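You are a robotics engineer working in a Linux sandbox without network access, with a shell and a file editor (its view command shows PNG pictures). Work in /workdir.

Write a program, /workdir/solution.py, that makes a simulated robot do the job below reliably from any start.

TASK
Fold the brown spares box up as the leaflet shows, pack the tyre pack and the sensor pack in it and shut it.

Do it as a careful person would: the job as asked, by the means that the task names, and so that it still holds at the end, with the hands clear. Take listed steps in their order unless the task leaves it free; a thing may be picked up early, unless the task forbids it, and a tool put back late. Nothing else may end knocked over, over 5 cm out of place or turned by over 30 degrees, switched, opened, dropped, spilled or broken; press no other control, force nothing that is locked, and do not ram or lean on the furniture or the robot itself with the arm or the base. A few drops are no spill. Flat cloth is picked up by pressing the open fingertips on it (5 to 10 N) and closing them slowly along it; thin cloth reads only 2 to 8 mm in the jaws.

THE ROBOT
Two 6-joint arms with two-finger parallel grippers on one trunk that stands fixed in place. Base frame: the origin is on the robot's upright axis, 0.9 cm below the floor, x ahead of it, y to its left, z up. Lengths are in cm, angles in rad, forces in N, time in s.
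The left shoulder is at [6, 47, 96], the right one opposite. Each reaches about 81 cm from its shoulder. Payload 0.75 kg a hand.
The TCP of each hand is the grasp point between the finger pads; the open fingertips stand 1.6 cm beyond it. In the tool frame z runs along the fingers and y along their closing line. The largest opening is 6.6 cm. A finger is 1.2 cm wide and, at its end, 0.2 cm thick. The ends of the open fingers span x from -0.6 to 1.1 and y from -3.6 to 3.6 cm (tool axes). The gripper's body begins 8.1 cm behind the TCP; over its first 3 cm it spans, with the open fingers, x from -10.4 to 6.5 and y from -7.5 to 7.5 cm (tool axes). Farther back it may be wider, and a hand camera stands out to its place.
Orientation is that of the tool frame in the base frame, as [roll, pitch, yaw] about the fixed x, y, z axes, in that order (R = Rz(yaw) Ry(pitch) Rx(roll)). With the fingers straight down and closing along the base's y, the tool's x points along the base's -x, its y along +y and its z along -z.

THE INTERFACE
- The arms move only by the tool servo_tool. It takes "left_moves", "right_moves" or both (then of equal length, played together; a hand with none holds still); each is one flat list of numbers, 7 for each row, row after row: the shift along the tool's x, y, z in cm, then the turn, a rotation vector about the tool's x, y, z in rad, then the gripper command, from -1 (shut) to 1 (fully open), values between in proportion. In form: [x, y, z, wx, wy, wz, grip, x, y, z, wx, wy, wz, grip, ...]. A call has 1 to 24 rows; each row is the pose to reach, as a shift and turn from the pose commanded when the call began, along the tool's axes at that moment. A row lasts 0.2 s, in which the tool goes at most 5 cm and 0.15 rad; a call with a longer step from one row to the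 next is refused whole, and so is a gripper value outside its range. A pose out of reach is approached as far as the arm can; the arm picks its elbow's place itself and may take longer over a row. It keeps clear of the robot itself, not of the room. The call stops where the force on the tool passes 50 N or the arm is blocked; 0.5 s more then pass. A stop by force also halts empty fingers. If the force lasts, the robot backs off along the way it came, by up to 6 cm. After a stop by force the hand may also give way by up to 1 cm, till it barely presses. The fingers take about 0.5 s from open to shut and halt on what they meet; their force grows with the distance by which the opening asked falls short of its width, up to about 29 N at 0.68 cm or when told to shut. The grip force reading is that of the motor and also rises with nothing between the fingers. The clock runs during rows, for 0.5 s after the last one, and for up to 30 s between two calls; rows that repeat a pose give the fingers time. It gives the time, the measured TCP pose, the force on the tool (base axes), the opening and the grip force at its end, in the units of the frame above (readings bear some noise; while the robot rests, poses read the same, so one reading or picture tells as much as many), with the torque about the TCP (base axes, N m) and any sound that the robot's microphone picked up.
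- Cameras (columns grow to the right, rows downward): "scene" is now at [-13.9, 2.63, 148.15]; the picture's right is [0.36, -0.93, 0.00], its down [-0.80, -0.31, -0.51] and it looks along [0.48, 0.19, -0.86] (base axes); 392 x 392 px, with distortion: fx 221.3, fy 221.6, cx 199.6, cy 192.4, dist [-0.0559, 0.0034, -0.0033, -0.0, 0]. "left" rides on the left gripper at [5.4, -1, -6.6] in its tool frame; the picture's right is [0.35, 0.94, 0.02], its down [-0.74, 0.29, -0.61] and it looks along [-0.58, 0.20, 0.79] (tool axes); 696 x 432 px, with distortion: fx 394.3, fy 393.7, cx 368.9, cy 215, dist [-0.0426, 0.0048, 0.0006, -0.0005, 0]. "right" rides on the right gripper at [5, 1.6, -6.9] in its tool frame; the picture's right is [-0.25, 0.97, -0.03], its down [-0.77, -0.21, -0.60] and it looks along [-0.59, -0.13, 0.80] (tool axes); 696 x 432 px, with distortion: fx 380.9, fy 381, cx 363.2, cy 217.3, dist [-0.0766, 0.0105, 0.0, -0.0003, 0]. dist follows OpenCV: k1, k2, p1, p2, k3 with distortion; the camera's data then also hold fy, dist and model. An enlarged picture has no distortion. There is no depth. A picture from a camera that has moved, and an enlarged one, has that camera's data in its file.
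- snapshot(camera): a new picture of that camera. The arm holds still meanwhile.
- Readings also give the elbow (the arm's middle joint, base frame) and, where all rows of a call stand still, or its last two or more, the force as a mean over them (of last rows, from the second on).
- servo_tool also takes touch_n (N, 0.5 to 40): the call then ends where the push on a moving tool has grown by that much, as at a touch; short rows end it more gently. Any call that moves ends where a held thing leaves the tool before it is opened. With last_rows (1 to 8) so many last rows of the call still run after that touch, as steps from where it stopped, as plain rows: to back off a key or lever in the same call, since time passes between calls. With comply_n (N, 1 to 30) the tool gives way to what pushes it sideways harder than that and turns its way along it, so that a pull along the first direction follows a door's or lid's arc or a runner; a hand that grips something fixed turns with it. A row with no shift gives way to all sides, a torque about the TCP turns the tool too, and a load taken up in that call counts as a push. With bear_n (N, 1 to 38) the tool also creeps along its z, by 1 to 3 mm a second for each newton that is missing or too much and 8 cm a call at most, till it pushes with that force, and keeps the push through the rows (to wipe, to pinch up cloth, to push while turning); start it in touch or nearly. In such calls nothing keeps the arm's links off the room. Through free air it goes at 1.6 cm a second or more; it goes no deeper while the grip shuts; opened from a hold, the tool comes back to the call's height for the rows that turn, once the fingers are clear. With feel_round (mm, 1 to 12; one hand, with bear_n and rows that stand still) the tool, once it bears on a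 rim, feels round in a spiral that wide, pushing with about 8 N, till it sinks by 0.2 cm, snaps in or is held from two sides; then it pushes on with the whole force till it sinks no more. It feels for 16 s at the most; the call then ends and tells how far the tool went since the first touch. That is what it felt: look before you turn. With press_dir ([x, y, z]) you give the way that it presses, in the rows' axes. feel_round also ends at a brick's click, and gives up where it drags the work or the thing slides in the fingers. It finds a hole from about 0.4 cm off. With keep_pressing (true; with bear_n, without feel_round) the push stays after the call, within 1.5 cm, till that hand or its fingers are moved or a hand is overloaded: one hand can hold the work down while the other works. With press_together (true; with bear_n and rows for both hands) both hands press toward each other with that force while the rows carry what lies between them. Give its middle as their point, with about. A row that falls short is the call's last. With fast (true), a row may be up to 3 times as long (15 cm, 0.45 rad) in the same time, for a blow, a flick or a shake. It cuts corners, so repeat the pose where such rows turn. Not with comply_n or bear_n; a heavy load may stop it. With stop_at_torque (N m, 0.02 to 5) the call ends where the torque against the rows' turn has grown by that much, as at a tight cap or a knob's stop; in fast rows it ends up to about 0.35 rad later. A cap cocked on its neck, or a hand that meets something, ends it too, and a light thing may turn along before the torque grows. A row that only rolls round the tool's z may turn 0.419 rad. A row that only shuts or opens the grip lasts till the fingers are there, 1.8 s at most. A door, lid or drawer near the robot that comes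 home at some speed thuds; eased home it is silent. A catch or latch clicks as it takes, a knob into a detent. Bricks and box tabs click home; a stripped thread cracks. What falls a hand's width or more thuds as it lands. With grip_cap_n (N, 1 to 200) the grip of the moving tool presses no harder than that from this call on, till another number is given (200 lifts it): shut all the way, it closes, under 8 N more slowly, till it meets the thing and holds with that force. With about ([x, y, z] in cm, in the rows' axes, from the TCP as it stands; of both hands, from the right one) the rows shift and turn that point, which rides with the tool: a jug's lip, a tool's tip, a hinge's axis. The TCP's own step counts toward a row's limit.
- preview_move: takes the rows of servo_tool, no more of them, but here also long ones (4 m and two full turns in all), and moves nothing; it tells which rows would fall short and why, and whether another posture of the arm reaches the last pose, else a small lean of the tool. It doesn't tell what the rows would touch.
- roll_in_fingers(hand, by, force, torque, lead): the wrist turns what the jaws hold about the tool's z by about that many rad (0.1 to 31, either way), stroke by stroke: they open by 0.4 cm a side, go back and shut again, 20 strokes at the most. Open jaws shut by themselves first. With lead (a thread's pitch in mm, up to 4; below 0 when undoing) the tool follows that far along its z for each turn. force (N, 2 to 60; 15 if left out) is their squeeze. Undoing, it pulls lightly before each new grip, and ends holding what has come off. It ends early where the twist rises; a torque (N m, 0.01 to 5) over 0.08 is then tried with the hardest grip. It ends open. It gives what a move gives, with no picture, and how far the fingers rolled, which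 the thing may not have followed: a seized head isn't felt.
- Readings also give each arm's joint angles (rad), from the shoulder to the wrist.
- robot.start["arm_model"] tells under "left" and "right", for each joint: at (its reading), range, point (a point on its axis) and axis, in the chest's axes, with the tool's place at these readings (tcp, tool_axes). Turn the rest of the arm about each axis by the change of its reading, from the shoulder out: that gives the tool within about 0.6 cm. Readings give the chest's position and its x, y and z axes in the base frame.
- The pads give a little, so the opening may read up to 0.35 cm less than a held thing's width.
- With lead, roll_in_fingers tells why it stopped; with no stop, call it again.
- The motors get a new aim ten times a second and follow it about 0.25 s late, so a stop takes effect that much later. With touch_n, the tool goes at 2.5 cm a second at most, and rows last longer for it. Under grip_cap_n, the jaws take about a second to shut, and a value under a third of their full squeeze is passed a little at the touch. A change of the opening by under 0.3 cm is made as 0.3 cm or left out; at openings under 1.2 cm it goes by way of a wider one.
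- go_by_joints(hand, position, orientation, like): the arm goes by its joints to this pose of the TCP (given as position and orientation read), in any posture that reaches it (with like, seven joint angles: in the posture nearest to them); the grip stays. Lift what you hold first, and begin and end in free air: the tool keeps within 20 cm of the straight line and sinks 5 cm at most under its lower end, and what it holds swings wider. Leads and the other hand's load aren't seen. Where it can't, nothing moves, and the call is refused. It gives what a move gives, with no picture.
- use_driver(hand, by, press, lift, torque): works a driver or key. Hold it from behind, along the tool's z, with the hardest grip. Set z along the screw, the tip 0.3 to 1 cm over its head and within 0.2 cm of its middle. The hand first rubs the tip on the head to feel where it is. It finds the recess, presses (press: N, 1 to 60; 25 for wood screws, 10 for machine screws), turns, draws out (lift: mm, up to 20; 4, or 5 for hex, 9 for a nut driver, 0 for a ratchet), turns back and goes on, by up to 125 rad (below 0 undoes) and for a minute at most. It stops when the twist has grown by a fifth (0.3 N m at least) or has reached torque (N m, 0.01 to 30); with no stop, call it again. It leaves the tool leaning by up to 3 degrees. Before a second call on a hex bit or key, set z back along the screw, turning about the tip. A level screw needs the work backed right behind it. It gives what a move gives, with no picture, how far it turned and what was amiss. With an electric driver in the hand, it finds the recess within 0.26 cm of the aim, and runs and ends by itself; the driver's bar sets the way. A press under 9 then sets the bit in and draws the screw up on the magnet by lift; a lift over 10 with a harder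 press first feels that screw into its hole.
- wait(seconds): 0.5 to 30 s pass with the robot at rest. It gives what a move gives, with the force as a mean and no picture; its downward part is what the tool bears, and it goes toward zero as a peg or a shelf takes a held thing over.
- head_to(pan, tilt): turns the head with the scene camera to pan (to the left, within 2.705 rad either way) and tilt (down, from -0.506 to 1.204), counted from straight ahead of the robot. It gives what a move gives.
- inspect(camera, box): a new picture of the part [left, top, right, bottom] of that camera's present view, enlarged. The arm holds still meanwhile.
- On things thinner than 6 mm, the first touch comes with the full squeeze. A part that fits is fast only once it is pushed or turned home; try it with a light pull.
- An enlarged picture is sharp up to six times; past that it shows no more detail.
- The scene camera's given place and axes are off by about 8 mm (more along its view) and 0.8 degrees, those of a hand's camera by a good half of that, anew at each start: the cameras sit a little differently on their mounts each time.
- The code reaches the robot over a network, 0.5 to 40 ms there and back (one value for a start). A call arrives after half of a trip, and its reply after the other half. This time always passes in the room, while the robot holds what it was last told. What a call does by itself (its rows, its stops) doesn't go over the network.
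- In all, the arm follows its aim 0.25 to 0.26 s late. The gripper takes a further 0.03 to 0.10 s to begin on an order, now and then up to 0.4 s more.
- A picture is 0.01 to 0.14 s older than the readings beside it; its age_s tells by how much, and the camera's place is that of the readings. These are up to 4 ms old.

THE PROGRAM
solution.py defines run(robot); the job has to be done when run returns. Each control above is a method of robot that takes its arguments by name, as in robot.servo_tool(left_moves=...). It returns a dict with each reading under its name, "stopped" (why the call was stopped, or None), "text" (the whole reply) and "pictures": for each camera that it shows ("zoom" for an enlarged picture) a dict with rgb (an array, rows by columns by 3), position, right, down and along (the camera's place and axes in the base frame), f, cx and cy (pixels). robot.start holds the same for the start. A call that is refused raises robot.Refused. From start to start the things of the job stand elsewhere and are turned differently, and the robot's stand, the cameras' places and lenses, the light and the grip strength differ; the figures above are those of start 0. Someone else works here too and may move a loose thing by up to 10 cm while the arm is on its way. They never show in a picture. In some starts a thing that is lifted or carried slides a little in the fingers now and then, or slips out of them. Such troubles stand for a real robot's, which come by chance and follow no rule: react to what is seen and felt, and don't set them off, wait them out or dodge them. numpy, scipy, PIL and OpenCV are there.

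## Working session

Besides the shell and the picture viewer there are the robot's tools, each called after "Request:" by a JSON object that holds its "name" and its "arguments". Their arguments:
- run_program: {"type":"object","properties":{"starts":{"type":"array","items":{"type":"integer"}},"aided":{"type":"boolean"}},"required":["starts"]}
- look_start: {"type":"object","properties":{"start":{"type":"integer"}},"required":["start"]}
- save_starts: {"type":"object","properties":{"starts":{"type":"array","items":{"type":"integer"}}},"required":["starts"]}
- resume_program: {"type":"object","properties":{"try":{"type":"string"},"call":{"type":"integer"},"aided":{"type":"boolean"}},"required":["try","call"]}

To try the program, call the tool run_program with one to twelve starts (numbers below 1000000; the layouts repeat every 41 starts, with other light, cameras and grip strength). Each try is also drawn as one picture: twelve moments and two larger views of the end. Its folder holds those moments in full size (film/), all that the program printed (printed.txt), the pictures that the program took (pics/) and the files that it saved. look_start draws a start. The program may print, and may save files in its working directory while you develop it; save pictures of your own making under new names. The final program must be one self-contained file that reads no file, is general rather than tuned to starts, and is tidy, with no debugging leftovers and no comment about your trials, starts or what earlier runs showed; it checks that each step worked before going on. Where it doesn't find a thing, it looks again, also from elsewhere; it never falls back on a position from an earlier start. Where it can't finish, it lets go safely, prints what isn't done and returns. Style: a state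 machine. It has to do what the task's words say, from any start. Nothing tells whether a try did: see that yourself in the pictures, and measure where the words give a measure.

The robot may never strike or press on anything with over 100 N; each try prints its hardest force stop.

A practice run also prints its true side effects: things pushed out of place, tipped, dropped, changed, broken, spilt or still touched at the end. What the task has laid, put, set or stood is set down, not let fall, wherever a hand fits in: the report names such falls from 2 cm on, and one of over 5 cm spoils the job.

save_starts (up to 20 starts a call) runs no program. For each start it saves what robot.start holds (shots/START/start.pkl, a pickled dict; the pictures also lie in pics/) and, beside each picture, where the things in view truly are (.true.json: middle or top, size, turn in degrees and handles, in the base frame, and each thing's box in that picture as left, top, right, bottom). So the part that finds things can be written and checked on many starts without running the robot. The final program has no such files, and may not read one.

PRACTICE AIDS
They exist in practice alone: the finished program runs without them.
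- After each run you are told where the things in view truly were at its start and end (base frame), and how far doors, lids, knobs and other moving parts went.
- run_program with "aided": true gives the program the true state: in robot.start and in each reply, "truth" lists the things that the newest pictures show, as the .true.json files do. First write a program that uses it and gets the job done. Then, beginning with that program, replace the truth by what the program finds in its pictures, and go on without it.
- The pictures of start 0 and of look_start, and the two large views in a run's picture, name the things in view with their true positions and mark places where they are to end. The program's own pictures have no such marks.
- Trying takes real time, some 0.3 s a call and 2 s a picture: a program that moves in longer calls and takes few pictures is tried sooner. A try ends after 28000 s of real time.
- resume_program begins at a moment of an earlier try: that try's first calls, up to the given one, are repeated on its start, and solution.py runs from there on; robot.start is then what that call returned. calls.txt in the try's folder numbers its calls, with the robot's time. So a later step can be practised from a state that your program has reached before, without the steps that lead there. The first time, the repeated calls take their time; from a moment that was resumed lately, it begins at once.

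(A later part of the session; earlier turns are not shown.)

```bash
cd /workdir && dev/o 1 22; dev/f 094 6 260 3:15
```

```text
== 094_start9
#436 nS=80 fS=77 nB=89 fB=90 nF=86(88) fF=84(82) FW=31 WT=64 nW=17 fW=13 LID=24 at 42.6 -11.9 5 > roll
#443     nF=88 fF=82 r d[0.1 0.1 0.1] F[-7 -1  5]
#445     r d[0.  0.4 0.2] F[-8 -2  4]
#447     fF=85 FW=75 r d[0.1 0.1 0.3] F[-6 -4  6]
#449     fS=79 nF=94 fF=95 FW=85 WT=61 r d[-0.2  0.7  0.2] F[ 7 -1 -7]
#451     nS=81 nF=102 fF=104 FW=91 r d[-0.2  0.4  0.2] F[ 1 -4 -7]
#453     r d[-0.2  0.4  0.2] F[ 1 -3 -6]
#455     nS=86 fS=85 nF=105 fF=108 WT=74 IW=9 r d[-0.1  0.3  0.6] F[-5 -6  3]
#457     nF=90 fF=92 FW=87 WT=62 IW=2 r d[-0.1  0.2 -0.2] F[-8 -4  4]
#459     nF=94 fF=97 FW=90 WT=65 r d[-0.1  0.4 -0. ] F[-1 -4 -5]
#461     nS=87 fS=87 nF=97 WT=77 IW=3 r d[-0.2  0.4  0. ] F[ 0 -3 -4]
#463     nS=89 fS=89 WT=88 IW=5 r d[-0.1  0.3  0.1] F[ 0 -3 -3]
#465     nS=91 fS=91 nF=95 fF=95 WT=97 IW=10 r d[-0.   0.2  0.2] F[-7 -5  4]
#467     nF=94 WT=99 IW=28 r d[0.1 0.3 0.4] F[-8 -7  7]
#469     fF=93 IW=48 r d[0.  0.5 0.1] F[-7 -6  7]
#471     nS=90 fS=90 nF=90 fF=90 WT=93 IW=67 r d[-0.   0.3  0.3] F[-3 -2  0]
#473     r d[-0.1  0.3  0.3] F[ 3  4 -7]
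#475     WT=76 IW=94 r d[0.  0.4 0.5] F[ 1  4 -1]
#477     WT=69 IW=111 moved[0.1 0.2 0.5] r d[0.1 0.  0.6] F[ 9  7 -2]
#479     r d[0.2 0.1 0.6] F[ 5  4 -2]
#481     WT=73 IW=84 r d[0.4 0.4 0.7] F[ 3  3 -2]
#483     IW=96 r d[0.4 0.2 0.7] F[ 5  5 -3]
12
```

View /tmp/a.png

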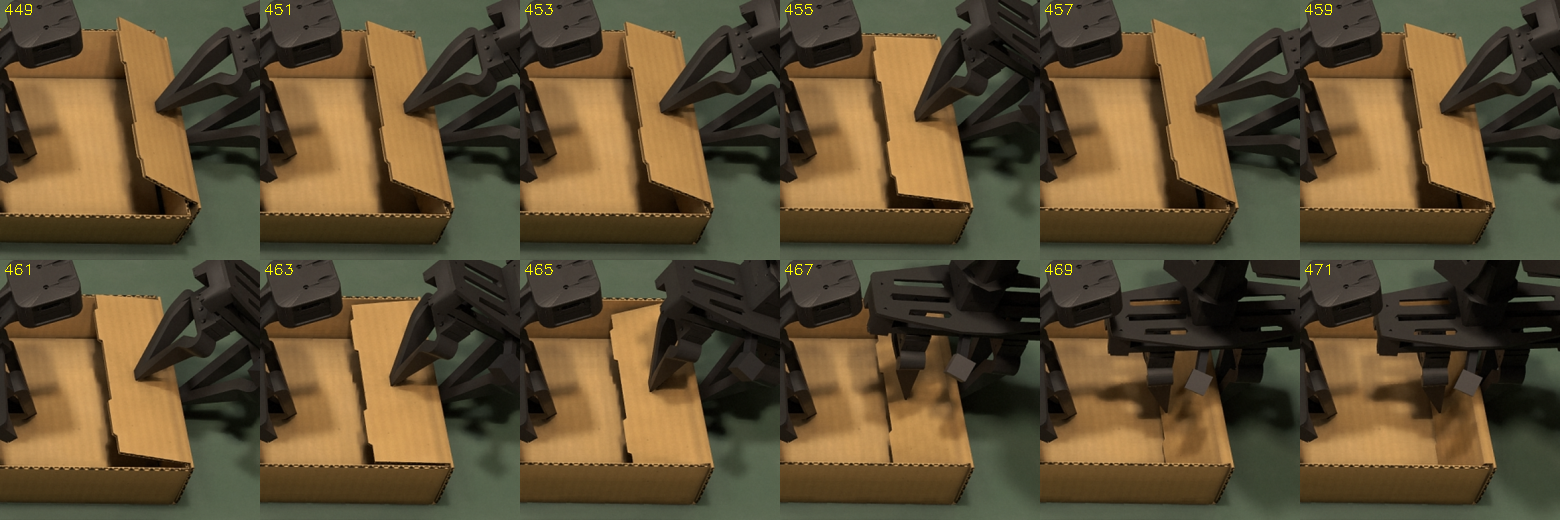

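```bash
cd /workdir && sed -n '23,40p' runs/094_start9/out.txt | cut -c1-120; for s in 1 3 4 7 8 11 53; do grep -B1 -A1 "heard" runs/092_start$s/out.txt | sed 's/nS.*FW/FW/; s/ERR.*>//' | cut -c1-70 | tr '\n' '|'; echo; done
```

```text
#485     WT=75 r d[0.5 0.2 1.4] F[-2  0 32]
#487     IW=84 r d[0.3 0.3 0.7] F[-2  0 -6]
#489     WT=77 IW=92 r d[0.4 0.3 0.9] F[ 0  0 -1]
#491     r d[0.4 0.3 1.7] F[-9 -5 38]
#493     IW=82 r d[0.2 0.4 0.4] F[ 2  3 -3]
#495     IW=92 r d[0.3 0.3 0.5] F[ 1  1 -4]
#497     moved[0.1 0.2 0.9] r d[0.3 0.3 1.4] F[-1  1 37]
#499     WT=80 IW=87 r d[0.1 0.4 0.7] F[-5 -3  1]
#509 nS=88 fS=86 FW=51 WT=58 IW=56 > roll
#509 sim 746 real 104 cpu 10
#422 FW=29 WT=58 > roll|#447   MSG ['heard: click, click']|#456 FW=90 WT=81 IW=98 > near back ear|
#389 FW=30 WT=56 > roll|#419   MSG ['heard: click, click']|#428 FW=90 WT=80 IW=100 > shift 39 -6 -6|
#503 IW=57 > roll|#532   MSG ['heard: click, click']|#541 nB=89 fF=90 FW=90 WT=83 IW=96 > near wing|
#420 FW=28 WT=46 IW=9 > roll|#451   MSG ['heard: click, click']|#460 FW=90 WT=81 IW=98 at 44.1 -11.0 4 > near back ear|
#454 > roll|#486   MSG ['heard: click, click']|#495 FW=90 WT=84 IW=96 > near wing|
#418 FW=29 WT=45 IW=9 > roll|#448   MSG ['heard: click, click']|#459 FW=90 WT=80 IW=100 > near wing|
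#409 FW=29 WT=58 > roll|#437   MSG ['heard: click, click']|#446 FW=90 WT=80 IW=99 at 41.8 -7.2 -1 > shift 40 -8 0|
```

```bash
cd /workdir && cat dev/x3.py; sed -n '474,481p' runs/094_start9/calls.txt
```

```text
def _exp(s):
    print('at', s.box.place.p, s.box.place.yaw); DEV.state='exp'; DEV.exp(s); raise Halt
_exp.__name__='decide'; Job.decide=_exp
def P(s,*steps):
    s.rig.play(placed(steps,s.box.place),s)
def D(s,h):
    return ((s.rig.tips(h).p - s.rig.arms[h].key.p) @ s.box.place.R).round(2)
DEV.halt=True
474 710.7 s servo_tool
475 710.8 s inspect
476 711.7 s servo_tool
477 711.7 s inspect
478 713.2 s servo_tool
479 713.2 s inspect
480 714.6 s servo_tool
481 714.6 s inspect
```

```bash
cd /workdir && wc -l src/* && ls dev && ls runs | tail -20
```

```text
  118 src/a_head.py
  170 src/b_arm.py
  159 src/c_box.py
  202 src/d_see.py
  134 src/e_room.py
  268 src/f_rig.py
   95 src/g_calib.py
  499 src/h_scripts.py
  160 src/i_plan.py
  327 src/j_job.py
 2132 total
L.py
c1.py
ca.py
cv.py
e1.py
e2.py
e3.py
ed.py
f
fit0.py
lay.py
lib0.py
lib1.py
lib2.py
mk
o
o2
p1.py
p2.py
pk.py
plat.pkl
r.py
r_full.py
rooms.pkl
rs
s1.py
s2.py
s3.py
s4.py
s5.py
s6.py
sim.py
t1.py
t2.py
t3.py
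t4.py
t5.py
u.py
v.py
x1.py
x2.py
x3.py
x4.py
z_dev.py
086_start6
087_start6
088_start6
089_start6
090_start6
091_start6
092_start0
092_start1
092_start10
092_start11
092_start13
092_start2
092_start3
092_start4
092_start53
092_start7
092_start8
092_start9
093_start10
094_start9
```

```bash
cd /workdir && cat src/h_scripts*
```

```text
# ---------------------------------------------------------------- the hand work, in the box frame

HOVER = 10.0
UNMOVED = Check('check_box_unmoved')


def finger(point, R, opening, toward, push=(0, 0, 0)):
    """The key pose that has the finger on the `toward` side of the jaws at this point."""
    return Key(vec(*point) - np.sign(R[:, 1] @ toward) * R[:, 1] * opening / 2, R, opening, vec(*push))


def frontward(angle):
    return vec(0, -cosd(angle), sind(angle))


def backward(angle):
    return vec(0, cosd(angle), sind(angle))


def come_down(hand, key):
    """To a key pose from above, the last bit slowly; its push begins once the hand is there."""
    return [Fly(hand, key.raised_to(HOVER)),
            move(hand, key.raised_to(key.p[2] + 1.3), stride=2, still_rows=0),
            move(hand, key.opened(key.opening), key, stride=0.6)]


def go_up(hand, key):
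    return [move(hand, key.opened(key.opening), key.raised_to(HOVER), stride=2)]


def hold_key(hand, across, along, tilt, force, heading=80, opening=0.0, bank=0):
    """Fingertips that press the card onto the table."""
    R = attitude(-heading * SIDE[hand], tilt, bank)
    return Key(vec(across, along, CARD + tip_drop(R)), R, opening, -force * EZ)


def braced(hand, keys, hold, **manner):
    """A move whose level push the other hand meets, so that the card under it doesn't slide."""
    keys = list(keys)
    return Move({hand: keys, OTHER[hand]: [hold.pushing(*-0.6 * key.push[:2], hold.push[2])
                                           for key in keys]}, **manner)


def sprung_back(angle):
    """About where a fresh crease comes to rest after it was folded this far."""
    return 0.58 * (angle - 15)


def lid_scripts(angles, top=70, dwell=4, first_lift=28, force=7):
    """Raises the lid by the flap's edge, where the long lever lets a finger's friction suffice.

    With the lid raised, the jaws can get round every other panel.
    """
    length = LID_LENGTH + FLAP_WIDTH

    def at(point, lean, push=(0, 0, 0), opening=FULL_OPENING):
        return finger(vec(0, LID_HINGE, 0) + point, attitude(0, 0, -lean), opening, EY, push)

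    def beyond(gap, height, lean=9, push=(0, 0, 0)):
        return at((0, length + gap, height), lean, push)

    def on_edge(angle):
        return at((length - 0.015 * angle) * backward(angle) + 0.05 * EZ, 9 - 0.8 * angle,
                  -force * backward(angle))

    def under_edge(angle):
        below = min(1.4, length * sind(angle) - 0.3)
        return at(length * backward(angle) - below * vec(0, 0.36, 1), 20, (0, -1.5, 0.5),
                  np.interp(angle, (15, 40), (FULL_OPENING, 2.5)))

    now = angles['lid']
    if now < 4.5:
        now, down = sprung_back(first_lift), (0, 0, -7)
        start = beyond(0.6, HOVER)
        approach = [move('left', beyond(0.6, 1), stride=2, still_rows=0),
                    move('left', beyond(0.5, 0.05), beyond(0.5, 0.05, push=down), stride=0.3)]
        lift = [*(beyond(0, 0.05, push=(0, -part * force, -6)) for part in (0.4, 0.8, 1.2, 1.2)),
                *map(on_edge, np.linspace(0, first_lift, 15)), beyond(1, 10, 0), beyond(1, 3, 20)]
    else:
        start, approach, lift = beyond(1.5, HOVER + 3, 20), [], [beyond(1.5, HOVER, 20)]
    for tilt in (30, 40):
        hold = hold_key('right', 0, 11.3, tilt, 20, 90)
        yield [*come_down('right', hold), Fly('left', start), UNMOVED, *approach,
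               braced('left', lift, hold, stride=1),
               move('left', beyond(1, max(length * sind(now) - 2, 0.4), 20),
                    *map(under_edge, np.linspace(now - 2, top, 12)), dwell=dwell),
               move('left', *map(under_edge, np.linspace(top, sprung_back(top), 4)),
                    beyond(2, HOVER, 20), beyond(2, HOVER + 7), stride=2),
               *go_up('right', hold)]


def on_lid(wall, lid, reach, inside=0.0):
    """A point `reach` along the lid and `inside` off its middle, for the back wall's and lid's angles."""
    return (vec(0, HALF_BASE, CARD / 2) + WALL_HEIGHT * backward(wall)
            + reach * backward(wall + lid) + inside * backward(wall + lid + 90))


def jaws_on(hand, point, angle, opening=0.0, back=0.0, skew=0):
    """Jaws round a panel that rises by the angle toward the hand's end of the blank, clear of the table."""
    p = point + back * vec(0, SIDE[hand] * cosd(angle), sind(angle))
    p[2] = max(p[2], 0.6 + 0.42 * opening)
    slope = max(angle, 47 + 1.7 * opening - 4.8 * p[2])
    return Key(p, attitude(0, skew, SIDE[hand] * (slope - 90)), opening)


def go_round(hand, point, angle, depth, skew=0):
    """Brings the open jaws over a raised panel's edge, to a point that lies `depth` within it."""
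    outside = jaws_on(hand, point, angle, 4.5, depth + 2, skew)
    above = outside.raised_to(max(outside.p[2] + 2, HOVER))
    return [Fly(hand, above), move(hand, above, above, outside, jaws_on(hand, point, angle, 4.5, 0, skew))]


def tipping_script(hold, lid, pivot, axis, top, pitch=27, skew=0):
    """Breaks the crease of a panel that the right hand holds flat: the left turns the rest, by the lid."""
    def handle(tip, opening=0.0, back=0.0):
        return jaws_on('left', on_lid(0, pitch, LID_LENGTH - 2), pitch, opening, back, skew).placed(
            Frame.hinged(pivot + CARD / 2 * EZ, axis, tip))

    eased = sprung_back(top) + 8
    return [*come_down('right', hold), UNMOVED,
            *go_round('left', on_lid(0, lid, LID_LENGTH - 2), lid, FLAP_WIDTH + 2, skew),
            move('left', handle(0, 1.3), handle(0), still_rows=3),
            move('left', *map(handle, np.linspace(0, top, 12)), dwell=4),
            move('left', *map(handle, np.linspace(top, eased, 4))),
            *go_up('right', hold),
            move('left', *map(handle, np.linspace(eased, 0, 6)), *[handle(0, 4)] * 3,
                 handle(0, 4, FLAP_WIDTH + 5))]


def side_lift_scripts(side, angles):
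    s = ACROSS[side]
    for skew, heading, tilt in itertools.product((0, 18 * s), (90, 75, 105), (30, 42)):
        hold = hold_key('right', 11.4 * s, -4, tilt, 18, heading, bank=10 * s)
        yield tipping_script(hold, angles['lid'], HALF_BASE * s * EX, s * EY, 62, skew=skew)


def front_lift_scripts(angles):
    for pitch in (27, 20):
        yield tipping_script(hold_key('right', 0, -11.7, 35, 18, 90), angles['lid'], -HALF_BASE * EY, EX,
                             45, pitch)


def press_lid(hand, hold, lid):
    """The steps that press the raised lid flat, and those that let it up again."""
    arc = [replace(hold.opened(hold.opening), p=Frame.hinged(LID_HINGE * EY, EX, angle)(hold.p))
           for angle in np.linspace(lid + 20, 0, 5)]
    return ([Fly(hand, arc[0].raised_to(HOVER)), UNMOVED, move(hand, *arc, hold)],
            [move(hand, *arc[::-1], arc[0].raised_to(HOVER))])


def crease_moves(hand, hold, s, hinge, along, twist, tilt, width, now, top, dwell):
    """Folds a raised panel over a crease that runs along v, with the pad of the outer finger."""
    h = SIDE[hand]
    R = attitude(-h * (90 - s * twist), tilt, -s * h * (5 + twist / 4))

    def at(out, up, inward=0.0, lift=0.0):
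        return finger((s * (hinge + out), along, up + tip_drop(R)), R, FULL_OPENING, s * EX,
                      (-s * inward, 0, lift))

    def on_face(angle, push):
        out, up = vec(cosd(angle), sind(angle)) * (width if angle < 90 else width - 1.35)
        up = max(0.25 + up - 0.15 * cosd(angle) - 1.35 * (angle < 90), 0.3)
        return at(out + 0.15 * sind(angle), up, push * sind(max(angle, 90)), push * cosd(max(angle, 60)))

    def beside(angle):
        return at(width * cosd(angle) + 2.2, max(width * sind(angle) - 1.35, 0.4))

    rest = sprung_back(top)
    return [Fly(hand, beside(now).raised_to(HOVER + 3)),
            move(hand, beside(now).raised_to(HOVER), beside(now)),
            braced(hand, (on_face(angle, 3.5 + 3 * (angle > 130)) for angle in np.linspace(now - 3, top, 20)),
                   hold, dwell=dwell),
            move(hand, *(on_face(angle, 2) for angle in np.linspace(top, rest, 5)),
                 beside(rest), beside(rest).raised_to(HOVER))]


def side_scripts(side, angles, top=152, dwell=12):
    s = ACROSS[side]
    for twist, tilt, hand in itertools.product((0, 12, 24), (33, 42), ('right', 'left')):
        hold = hold_key(OTHER[hand], -4 * s, -1.5 * SIDE[hand], 32, 21, 90)
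        yield [*come_down(OTHER[hand], hold), UNMOVED,
               *crease_moves(hand, hold, s, HALF_BASE, 2.5 * SIDE[hand], twist, tilt, SIDE_HEIGHT,
                             angles[f'{side} side'], top, dwell),
               *go_up(OTHER[hand], hold)]


def wing_scripts(side, angles, top=158, dwell=8):
    s = ACROSS[side]
    for twist, (tilt, hold_tilt) in itertools.product((0, 12, 24), ((32, 31), (24, 40))):
        hold = hold_key('right', -4 * s, 17, hold_tilt, 22)
        down, up = press_lid('right', hold, angles['lid'])
        yield [*down, *crease_moves('left', hold, s, HALF_LID, 22, twist, tilt, WING_WIDTH,
                                    angles[f'{side} wing'], top, dwell), *up]


def led_by_flap(angles, way, dwell, way_back, pull=7):
    """The left jaws clamp the flap by its faces and lead it through angles of back wall, lid and flap.

    They pull along the lid, so that the back wall rises rather than the lid's softer crease folds.
    """
    def on_flap(wall, lid, flap):
        return on_lid(wall, lid, LID_LENGTH) + 1.2 * backward(wall + lid + flap), wall + lid + flap

    def clamping(station, opening=0.0, back=0.0):
        return jaws_on('left', *on_flap(*station), opening, back)

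    def leading(*stations):
        return [clamping(station).pushing(*pull * backward(station[:2].sum()))
                for a, b in zip(stations, stations[1:]) for station in np.linspace(a, b, 7)[1:]]

    now, rest = [angles[name] for name in ('back wall', 'lid', 'flap')], way_back[-1]
    return [*go_round('left', *on_flap(*now), FLAP_WIDTH - 1),
            move('left', clamping(now, 2.5), clamping(now, 1.3), clamping(now), still_rows=3),
            move('left', *leading(now, *way), dwell=dwell),
            move('left', *leading(way[-1], *way_back), clamping(rest), clamping(rest),
                 *[clamping(rest, 3.5)] * 3, clamping(rest, 3.5, 6))]


def back_lift_scripts(angles, dwell=12):
    hold = hold_key('right', 0, 1, 0, 20, 0, bank=15)
    for top in (72, 65):
        yield [*come_down('right', hold), UNMOVED,
               *led_by_flap(angles, [(top, 22, angles['flap'])], dwell, [(sprung_back(top), 26, angles['flap'])]),
               *go_up('right', hold)]


def flap_scripts(angles, top=114, dwell=0.5):
    rest = sprung_back(top)
    yield held_by_front(led_by_flap(angles, [(18, 8, angles['flap'] + 40), (18, 8, top)], dwell,
                                    [(20, 12, rest + 20), (22, 20, rest)]))


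def ear_scripts(side, end, angles, top=150, dwell=8):
    """A finger swings an ear in, round the standing side's end.

    It leans so that its tip always leads: a push higher up would tip the side and jam the ear.
    """
    s, e, side_angle = ACROSS[side], ALONG[end], angles[f'{side} side']
    hand = 'left' if end == 'back' else 'right'
    inward = vec(-s * sind(side_angle), 0, cosd(side_angle))
    hinge = vec(s * (HALF_BASE + cosd(side_angle)), e * EAR_HINGE, 0.2 + sind(side_angle))
    start = min(angles[f'{side} {end} ear'], 75) - 12
    for twist, (tilt, hold_tilt) in itertools.product((0, 12, 24), ((35, 34), (41, 41))):
        def at(angle, gap, opening, force=0.0):
            behind = sind(angle) * e * EY - cosd(angle) * inward
            lead = np.interp(angle, (50, 100, 125, 150), (8 + twist / 4, 0, -12, -27))
            return finger(hinge + 5 * (cosd(angle) * e * EY + sind(angle) * inward) + gap * behind,
                          attitude(-e * (90 - s * twist), tilt, -s * e * lead), opening, s * EX,
                          -force * behind)

        hold, first = hold_key(OTHER[hand], 0, -2.8 * e, hold_tilt, 15), at(start, 0.8, 5)
        moves = [Fly(hand, first.raised_to(HOVER)), UNMOVED,
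                 move(hand, first.raised_to(8), first.raised_to(7), first, still_rows=0),
                 move(hand, *(at(angle, 0.4, np.interp(angle, (60, 90, 105, 125), (5, 2.5, 2.5, 0)), 1.2)
                              for angle in np.linspace(start, top, 16)), dwell=dwell),
                 move(hand, *(at(angle, 0.8, 0) for angle in np.linspace(top - 10, 60, 6)),
                      at(60, 1, 0).raised_to(HOVER))]
        if end == 'back' and angles['front wall'] > 60:
            yield held_by_front(moves)
        else:
            yield [*come_down(OTHER[hand], hold), *moves, *go_up(OTHER[hand], hold)]


def on_front(wall, top_crease, inner_crease, reach, gap=0.0):
    """A point on the inner wall, `gap` off its outer face, for these angles of the front's creases."""
    inner = wall + top_crease + inner_crease
    return (vec(0, -HALF_BASE, CARD / 2) + WALL_HEIGHT * frontward(wall)
            + WALL_TOP * frontward(wall + top_crease) + reach * frontward(inner)
            + gap * frontward(inner - 90))


def on_front_wall(wall, reach, gap=0.0):
    return vec(0, -HALF_BASE, CARD / 2) + reach * frontward(wall) + gap * frontward(wall - 90)


def front_finger(point, push=(0, 0, 0), lean=8, opening=FULL_OPENING):
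    """Jaws that close along v, with the finger nearer the front at this point."""
    return finger(point, attitude(0, 0, lean), opening, -EY, push)


def spanning(front, back, push=(0, 0, 0)):
    """Jaws that close along v, with a fingertip at each of two points."""
    span = vec(*back) - front
    return front_finger(front, push, bearing(span[1:]), norm(span))


def front_scripts(angles, wall_top=66, top=118):
    """Clamps the inner wall and the wall top in the jaws, and breaks the two creases below them."""
    def on_top(wall, fold):
        return on_front_wall(wall, WALL_HEIGHT) + 0.2 * frontward(wall + fold), wall + fold

    def clamping(wall, fold, opening=0.0, back=0.0):
        return jaws_on('right', *on_top(wall, fold), opening, back)

    fold = angles['wall top'] + angles['inner wall']
    stations = [*np.linspace((42, fold), (wall_top, 40), 6), *np.linspace((wall_top, 40), (10, top), 8)]
    for tilt in (25, 35):
        hold = hold_key('left', 0, 11.5, tilt, 18, 90, 5)
        yield [*come_down('left', hold), UNMOVED,
               *go_round('right', *on_top(angles['front wall'], fold), INNER_WALL + 1),
               move('right', *(clamping(42, fold, opening) for opening in (3, 1.3, 0)), still_rows=3),
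               move('right', *(clamping(*station) for station in stations), dwell=4),
               move('right', clamping(20, 90), clamping(32, 62), *[clamping(32, 62, 3)] * 3,
                    clamping(32, 62, 3, 9)),
               *go_up('left', hold)]


def roll_scripts(angles):
    """Stands the front wall up with one finger and rolls the inner wall over with the other."""
    def wedge(point, lean, push=(0, 0, 0)):
        return front_finger(point, push, lean, 0)

    def raising(angle, lean, opening, reach):
        return front_finger(on_front_wall(angle, reach, 0.25), 4 * frontward(angle + 90), lean, opening)

    def rolling(angle, along, push, reach=2.8):
        top_crease = min(0.9 * angle, 88)
        return spanning((0, along, 2.7), on_front(87, top_crease, angle - top_crease, reach, 0.2),
                        (0, *push))

    pinch = wedge((0, -8.3, 1.2), -3)
    keys = [rolling(75, -9.1, (3, -0.5)), rolling(103, -9.1, (2, -2)), rolling(50, -9.05, (4, 0)),
            rolling(75, -9.1, (3, -0.5)), rolling(90, -9.1, (3, -1.5)),
            rolling(105, -9.1, (2, -2), 3), rolling(120, -9.2, (1.5, -2.5), 3.2),
            spanning((0, -9.2, 2.5), (0, -5.2, 2.7), (0, 1, -3)),
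            spanning((0, -9.3, 1.6), (0, -5.9, 1.3), (0, 1, -4)),
            spanning((0, -9.2, 1.4), (0, -6.8, 1.2), (0, 0, -2)),
            spanning((0, -9.1, 1.3), (0, -7.6, 1.2)), pinch]
    moves = [
        Fly('right', wedge((0, -20, HOVER), 42)), UNMOVED,
        move('right', wedge((0, -19, 8), 42), wedge((0, -17, 2), 42)),
        move('right', wedge((0, -16, 0.9), 42), wedge((0, -13.8, 0.8), 42, (0, 1, 1))),
        move('right', *(wedge(on_front_wall(angle, 5.05 - 0.03 * angle), 39.5 + 0.22 * angle,
                              3 * frontward(angle + 90)) for angle in range(16, 67, 10))),
        move('right', *(raising(66, 54, opening, 3) for opening in range(1, 6))),
        move('right', raising(76, 54, 5, 2.8), raising(85, 52, 5, 2.6)),
        *(move('right', key) for key in keys),
        *locking()]
    for tilt in (40, 44):
        hold = hold_key('left', 0, 2.3, tilt, 22)
        yield [*come_down('left', hold), *moves, *go_up('left', hold)]


def astride_front(height, opening, tilt=0):
    return Key(vec(0, -8.3, height), attitude(0, tilt), opening)


def locking(force=23):
    """Pinches the rolled wall together, then slides down it to seat the tabs in their slots.

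    The pads have to drag the inner wall and yet slip on the outer one, so the grip is varied.
    """
    high, down = astride_front(2.8, 0), (0, 0, -force)
    steps, loose = [move('right', astride_front(1.2, 0), still_rows=4)], astride_front(1.1, 1.8)
    for grip in (10, 17, 28):
        slide = partial(move, 'right', grip=grip, unless_clicked=True)
        steps += [slide(loose, high.opened(1.8)), slide(high, still_rows=6),
                  slide(high.pushing(*down), astride_front(1.8, 0).pushing(*down), stride=0.3, still_rows=5)]
    return [*steps, move('right', loose, loose, loose),
            move('right', high.opened(3), astride_front(7, 3), front_finger((0, -15, HOVER), opening=3), stride=2)]


def lock_scripts(angles):
    yield [Fly('right', astride_front(HOVER, 5)), UNMOVED,
           move('right', astride_front(HOVER, 5), astride_front(1.2, 5)),
           move('right', *(astride_front(1.2, opening) for opening in (4, 3, 2, 1))), *locking()]


def take_front(height, tilt=0):
    return [Fly('right', astride_front(HOVER, 3.5, tilt)), UNMOVED,
            move('right', astride_front(HOVER, 3.5, tilt), astride_front(height, 3.5, tilt)),
            move('right', astride_front(height, 0, tilt), still_rows=3), Check('check_wall_held')]


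def leave_front(key):
    return [move('right', key, *[key.opened(3)] * 3, key.opened(3).raised_to(HOVER), stride=2)]


def held_by_front(moves):
    hold = astride_front(2, 0)
    return [*take_front(2), move('right', hold.pushing(0, 3, -10)), *moves, *leave_front(hold)]


def from_behind(point, tilt, opening=0.0):
    return Key(vec(*point), attitude(-90, tilt), opening)


def back_wall_scripts(angles, dwell=25):
    """Reaches under the lid, slides down it and stands the back wall upright, to crease it."""
    way_in = [from_behind((0, 36, 20), 45), from_behind((0, 33, 11), 70), from_behind((0, 24, 8.3), 85)]
    yield held_by_front([
        Fly('left', way_in[0]), move('left', *way_in, stride=2, swing=7),
        move('left', from_behind((0, 18, 8), 85), from_behind((0, 12.5, 4.4), 68),
             from_behind((0, 8.7, 4.4), 65), dwell=dwell),
        move('left', from_behind((0, 12.5, 4.6), 68), *way_in[::-1], stride=2, swing=7)])


def shut_scripts(angles):
    """One hand brings the lid over; the other, astride the flap's crease, tucks the flap in."""
    def pushing_lid(wall, lid, reach, tilt):
        return from_behind(on_lid(wall, lid, reach, -0.35), tilt)

    def on_top(lid):
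        return on_lid(90, lid, 12.8, -0.15)

    def tucking(lid, flap, push=(0, 0, 0), above=0.0):
        on_flap = (on_lid(90, lid, LID_LENGTH) + 2.7 * backward(90 + lid + flap)
                   + 0.15 * backward(lid + flap))
        return spanning(on_flap + above * EZ, on_top(lid) + above * EZ, push)

    def from_front(along, height, tilt, opening, heading=90):
        return Key(vec(0, along, height), attitude(heading, tilt), opening)

    back_stop = from_behind((0, 9, 4.3), 65, 6)
    home = spanning((0, -10.2, 5.7), on_top(89.5), (0, 0, -3))
    yield [
        Fly('right', from_front(-14, HOVER, 45, 0)), Fly('left', from_behind((0, 30, 18), 45)), UNMOVED,
        move('right', from_front(-11, 4.3, 65, 6), from_front(-9, 4.3, 65, 6), stride=2.5, swing=7),
        move('left', from_behind((0, 26, 10), 70), from_behind((0, 17, 8.3), 76), stride=2, swing=7),
        move('left', *(pushing_lid(*station) for station in (
            (50, 25, 4.5, 76), (70, 35, 4, 74), (90, 48, 4, 68), (90, 56, 4, 64), (90, 62, 6, 62))), stride=1),
        move('right', from_front(-13, 5, 60, 5.6), from_front(-14, 16, 25, 5.6, 60),
             tucking(60, 55, above=3.5), stride=2.5, swing=7),
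        move('right', tucking(60, 55), tucking(65, 55), tucking(69, 55, (0, 0, -1))),
        move('left', from_behind((0, 4, 11), 65), from_behind((0, 12, 10), 65, 5),
             from_behind((0, 11, 4.3), 65, 6), back_stop),
        Move({'right': [tucking(69, 70, (0, 1, -1)), tucking(69, 85, (0, 1, -1)),
                        tucking(69, 104, (0, 2.5, -1))], 'left': [back_stop.pushing(0, -2, 0)]}),
        *(move('right', tucking(lid, 103, (0, 2.5, -1))) for lid in (73, 76, 78.5)),
        move('right', spanning((0, -9.3, 6.6), on_top(79.5), (0, 0, -2)),
             spanning((0, -10, 6.3), on_top(85), (0, 0, -3)), home, dwell=5),
        move('left', from_behind((0, 13, 5), 65, 6), from_behind((0, 16, HOVER), 55, 6)),
        *go_up('right', home)]


# ---------------------------------------------------------------- moving things, in the base frame

PACK_GRIP = 6
PACK_SEATS = {'tyre pack': Frame.level(-2.5, 0, CARD, 90), 'sensor pack': Frame.level(3.3, 0, CARD, 90)}
OVER_CARD, OVER_WALLS = 0.7, 6.8


def way_between(start, end, count):
    change = start.change_to(end)
    return [start.nudged(part * change) for part in np.linspace(0, 1, count)]


def blank_slide_scripts(box, goal, force=14):
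    """The open fingertips of one hand press on the base and take the blank along."""
    along = 0 if any(box.angles[f'{side} back ear'] > 20 for side in ACROSS) else 6
    for hand, heading, tilt in itertools.product(SIDE, (80, 100, 55), (15, 30, 42)):
        press = hold_key(hand, 0, along, tilt, force, heading, FULL_OPENING)
        keys = [press.placed(place) for place in way_between(box.place, goal, 6)]
        travel = keys[-1].p - keys[0].p
        push = press.push + 0.3 * force * travel / max(norm(travel), 2)
        yield [*placed(come_down(hand, press), box.place), UNMOVED,
               move(hand, *(key.pushing(*push) for key in keys), stride=1, swing=2),
               *placed(go_up(hand, press), goal)]


def tray_slide_scripts(box, goal):
    for tilt in (0, 15, -15):
        hold = astride_front(3, 0, tilt)
        yield [*placed(take_front(3, tilt), box.place),
               move('right', *map(hold.placed, way_between(box.place, goal, 6)), stride=1, swing=2),
               *placed(leave_front(hold), goal)]


def pack_slide_scripts(pack, spot):
    """Two fingertips push a pack along the table."""
    way = Frame(pack.place.p, turn(EZ, bearing(spot - pack.place.p)))
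    start, end = way.local(pack.corners())[:, 0].min() - 2.5, way.local(spot)[0] - 3.5
    for aside, hand, tilt, heading in itertools.product(
            (0, 30, -30, 55, -55), ('right', 'left'), (10, 28, 43), (0, 180)):
        first, last = (Key(vec(reach, 0, 1), attitude(heading + aside, tilt), 3.2) for reach in (start, end))
        yield placed([*come_down(hand, first), move(hand, last, stride=1),
                      *go_up(hand, replace(last, p=last.p - EX))], way)


def carrying_scripts(pack, seat, lift):
    """Takes a pack across its width, carries it this high and sets it down on a seat."""
    for laid, tilt, taken in itertools.product((0, 180), (22, 10, 0, 35), (0, 180)):
        def start(height, opening=0.0):
            return Key(vec(0, 0, 0.55 + height), attitude(taken, tilt), opening).placed(pack.place)

        def end(height, opening=0.0):
            return Key(vec(0, 0, 0.55 + height), attitude(laid, tilt), opening).placed(seat)

        loose, holding = pack.size[1] + 1.1, dict(grip=PACK_GRIP, carrying=True)
        yield [Fly('right', start(HOVER)), move('right', start(4, FULL_OPENING), stride=2),
               Check('check_pack_unmoved'), move('right', start(0, FULL_OPENING), stride=1),
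               move('right', start(0), still_rows=7, grip=PACK_GRIP), Check('check_pack_held'),
               move('right', start(min(lift, 1.5)), stride=1, **holding),
               move('right', *(start(lift).toward(end(lift), part) for part in np.linspace(0, 1, 5)),
                    stride=3, swing=8, **holding),
               move('right', end(0), **holding),
               move('right', *[end(0, loose)] * 3, end(HOVER, loose), stride=2)]
```

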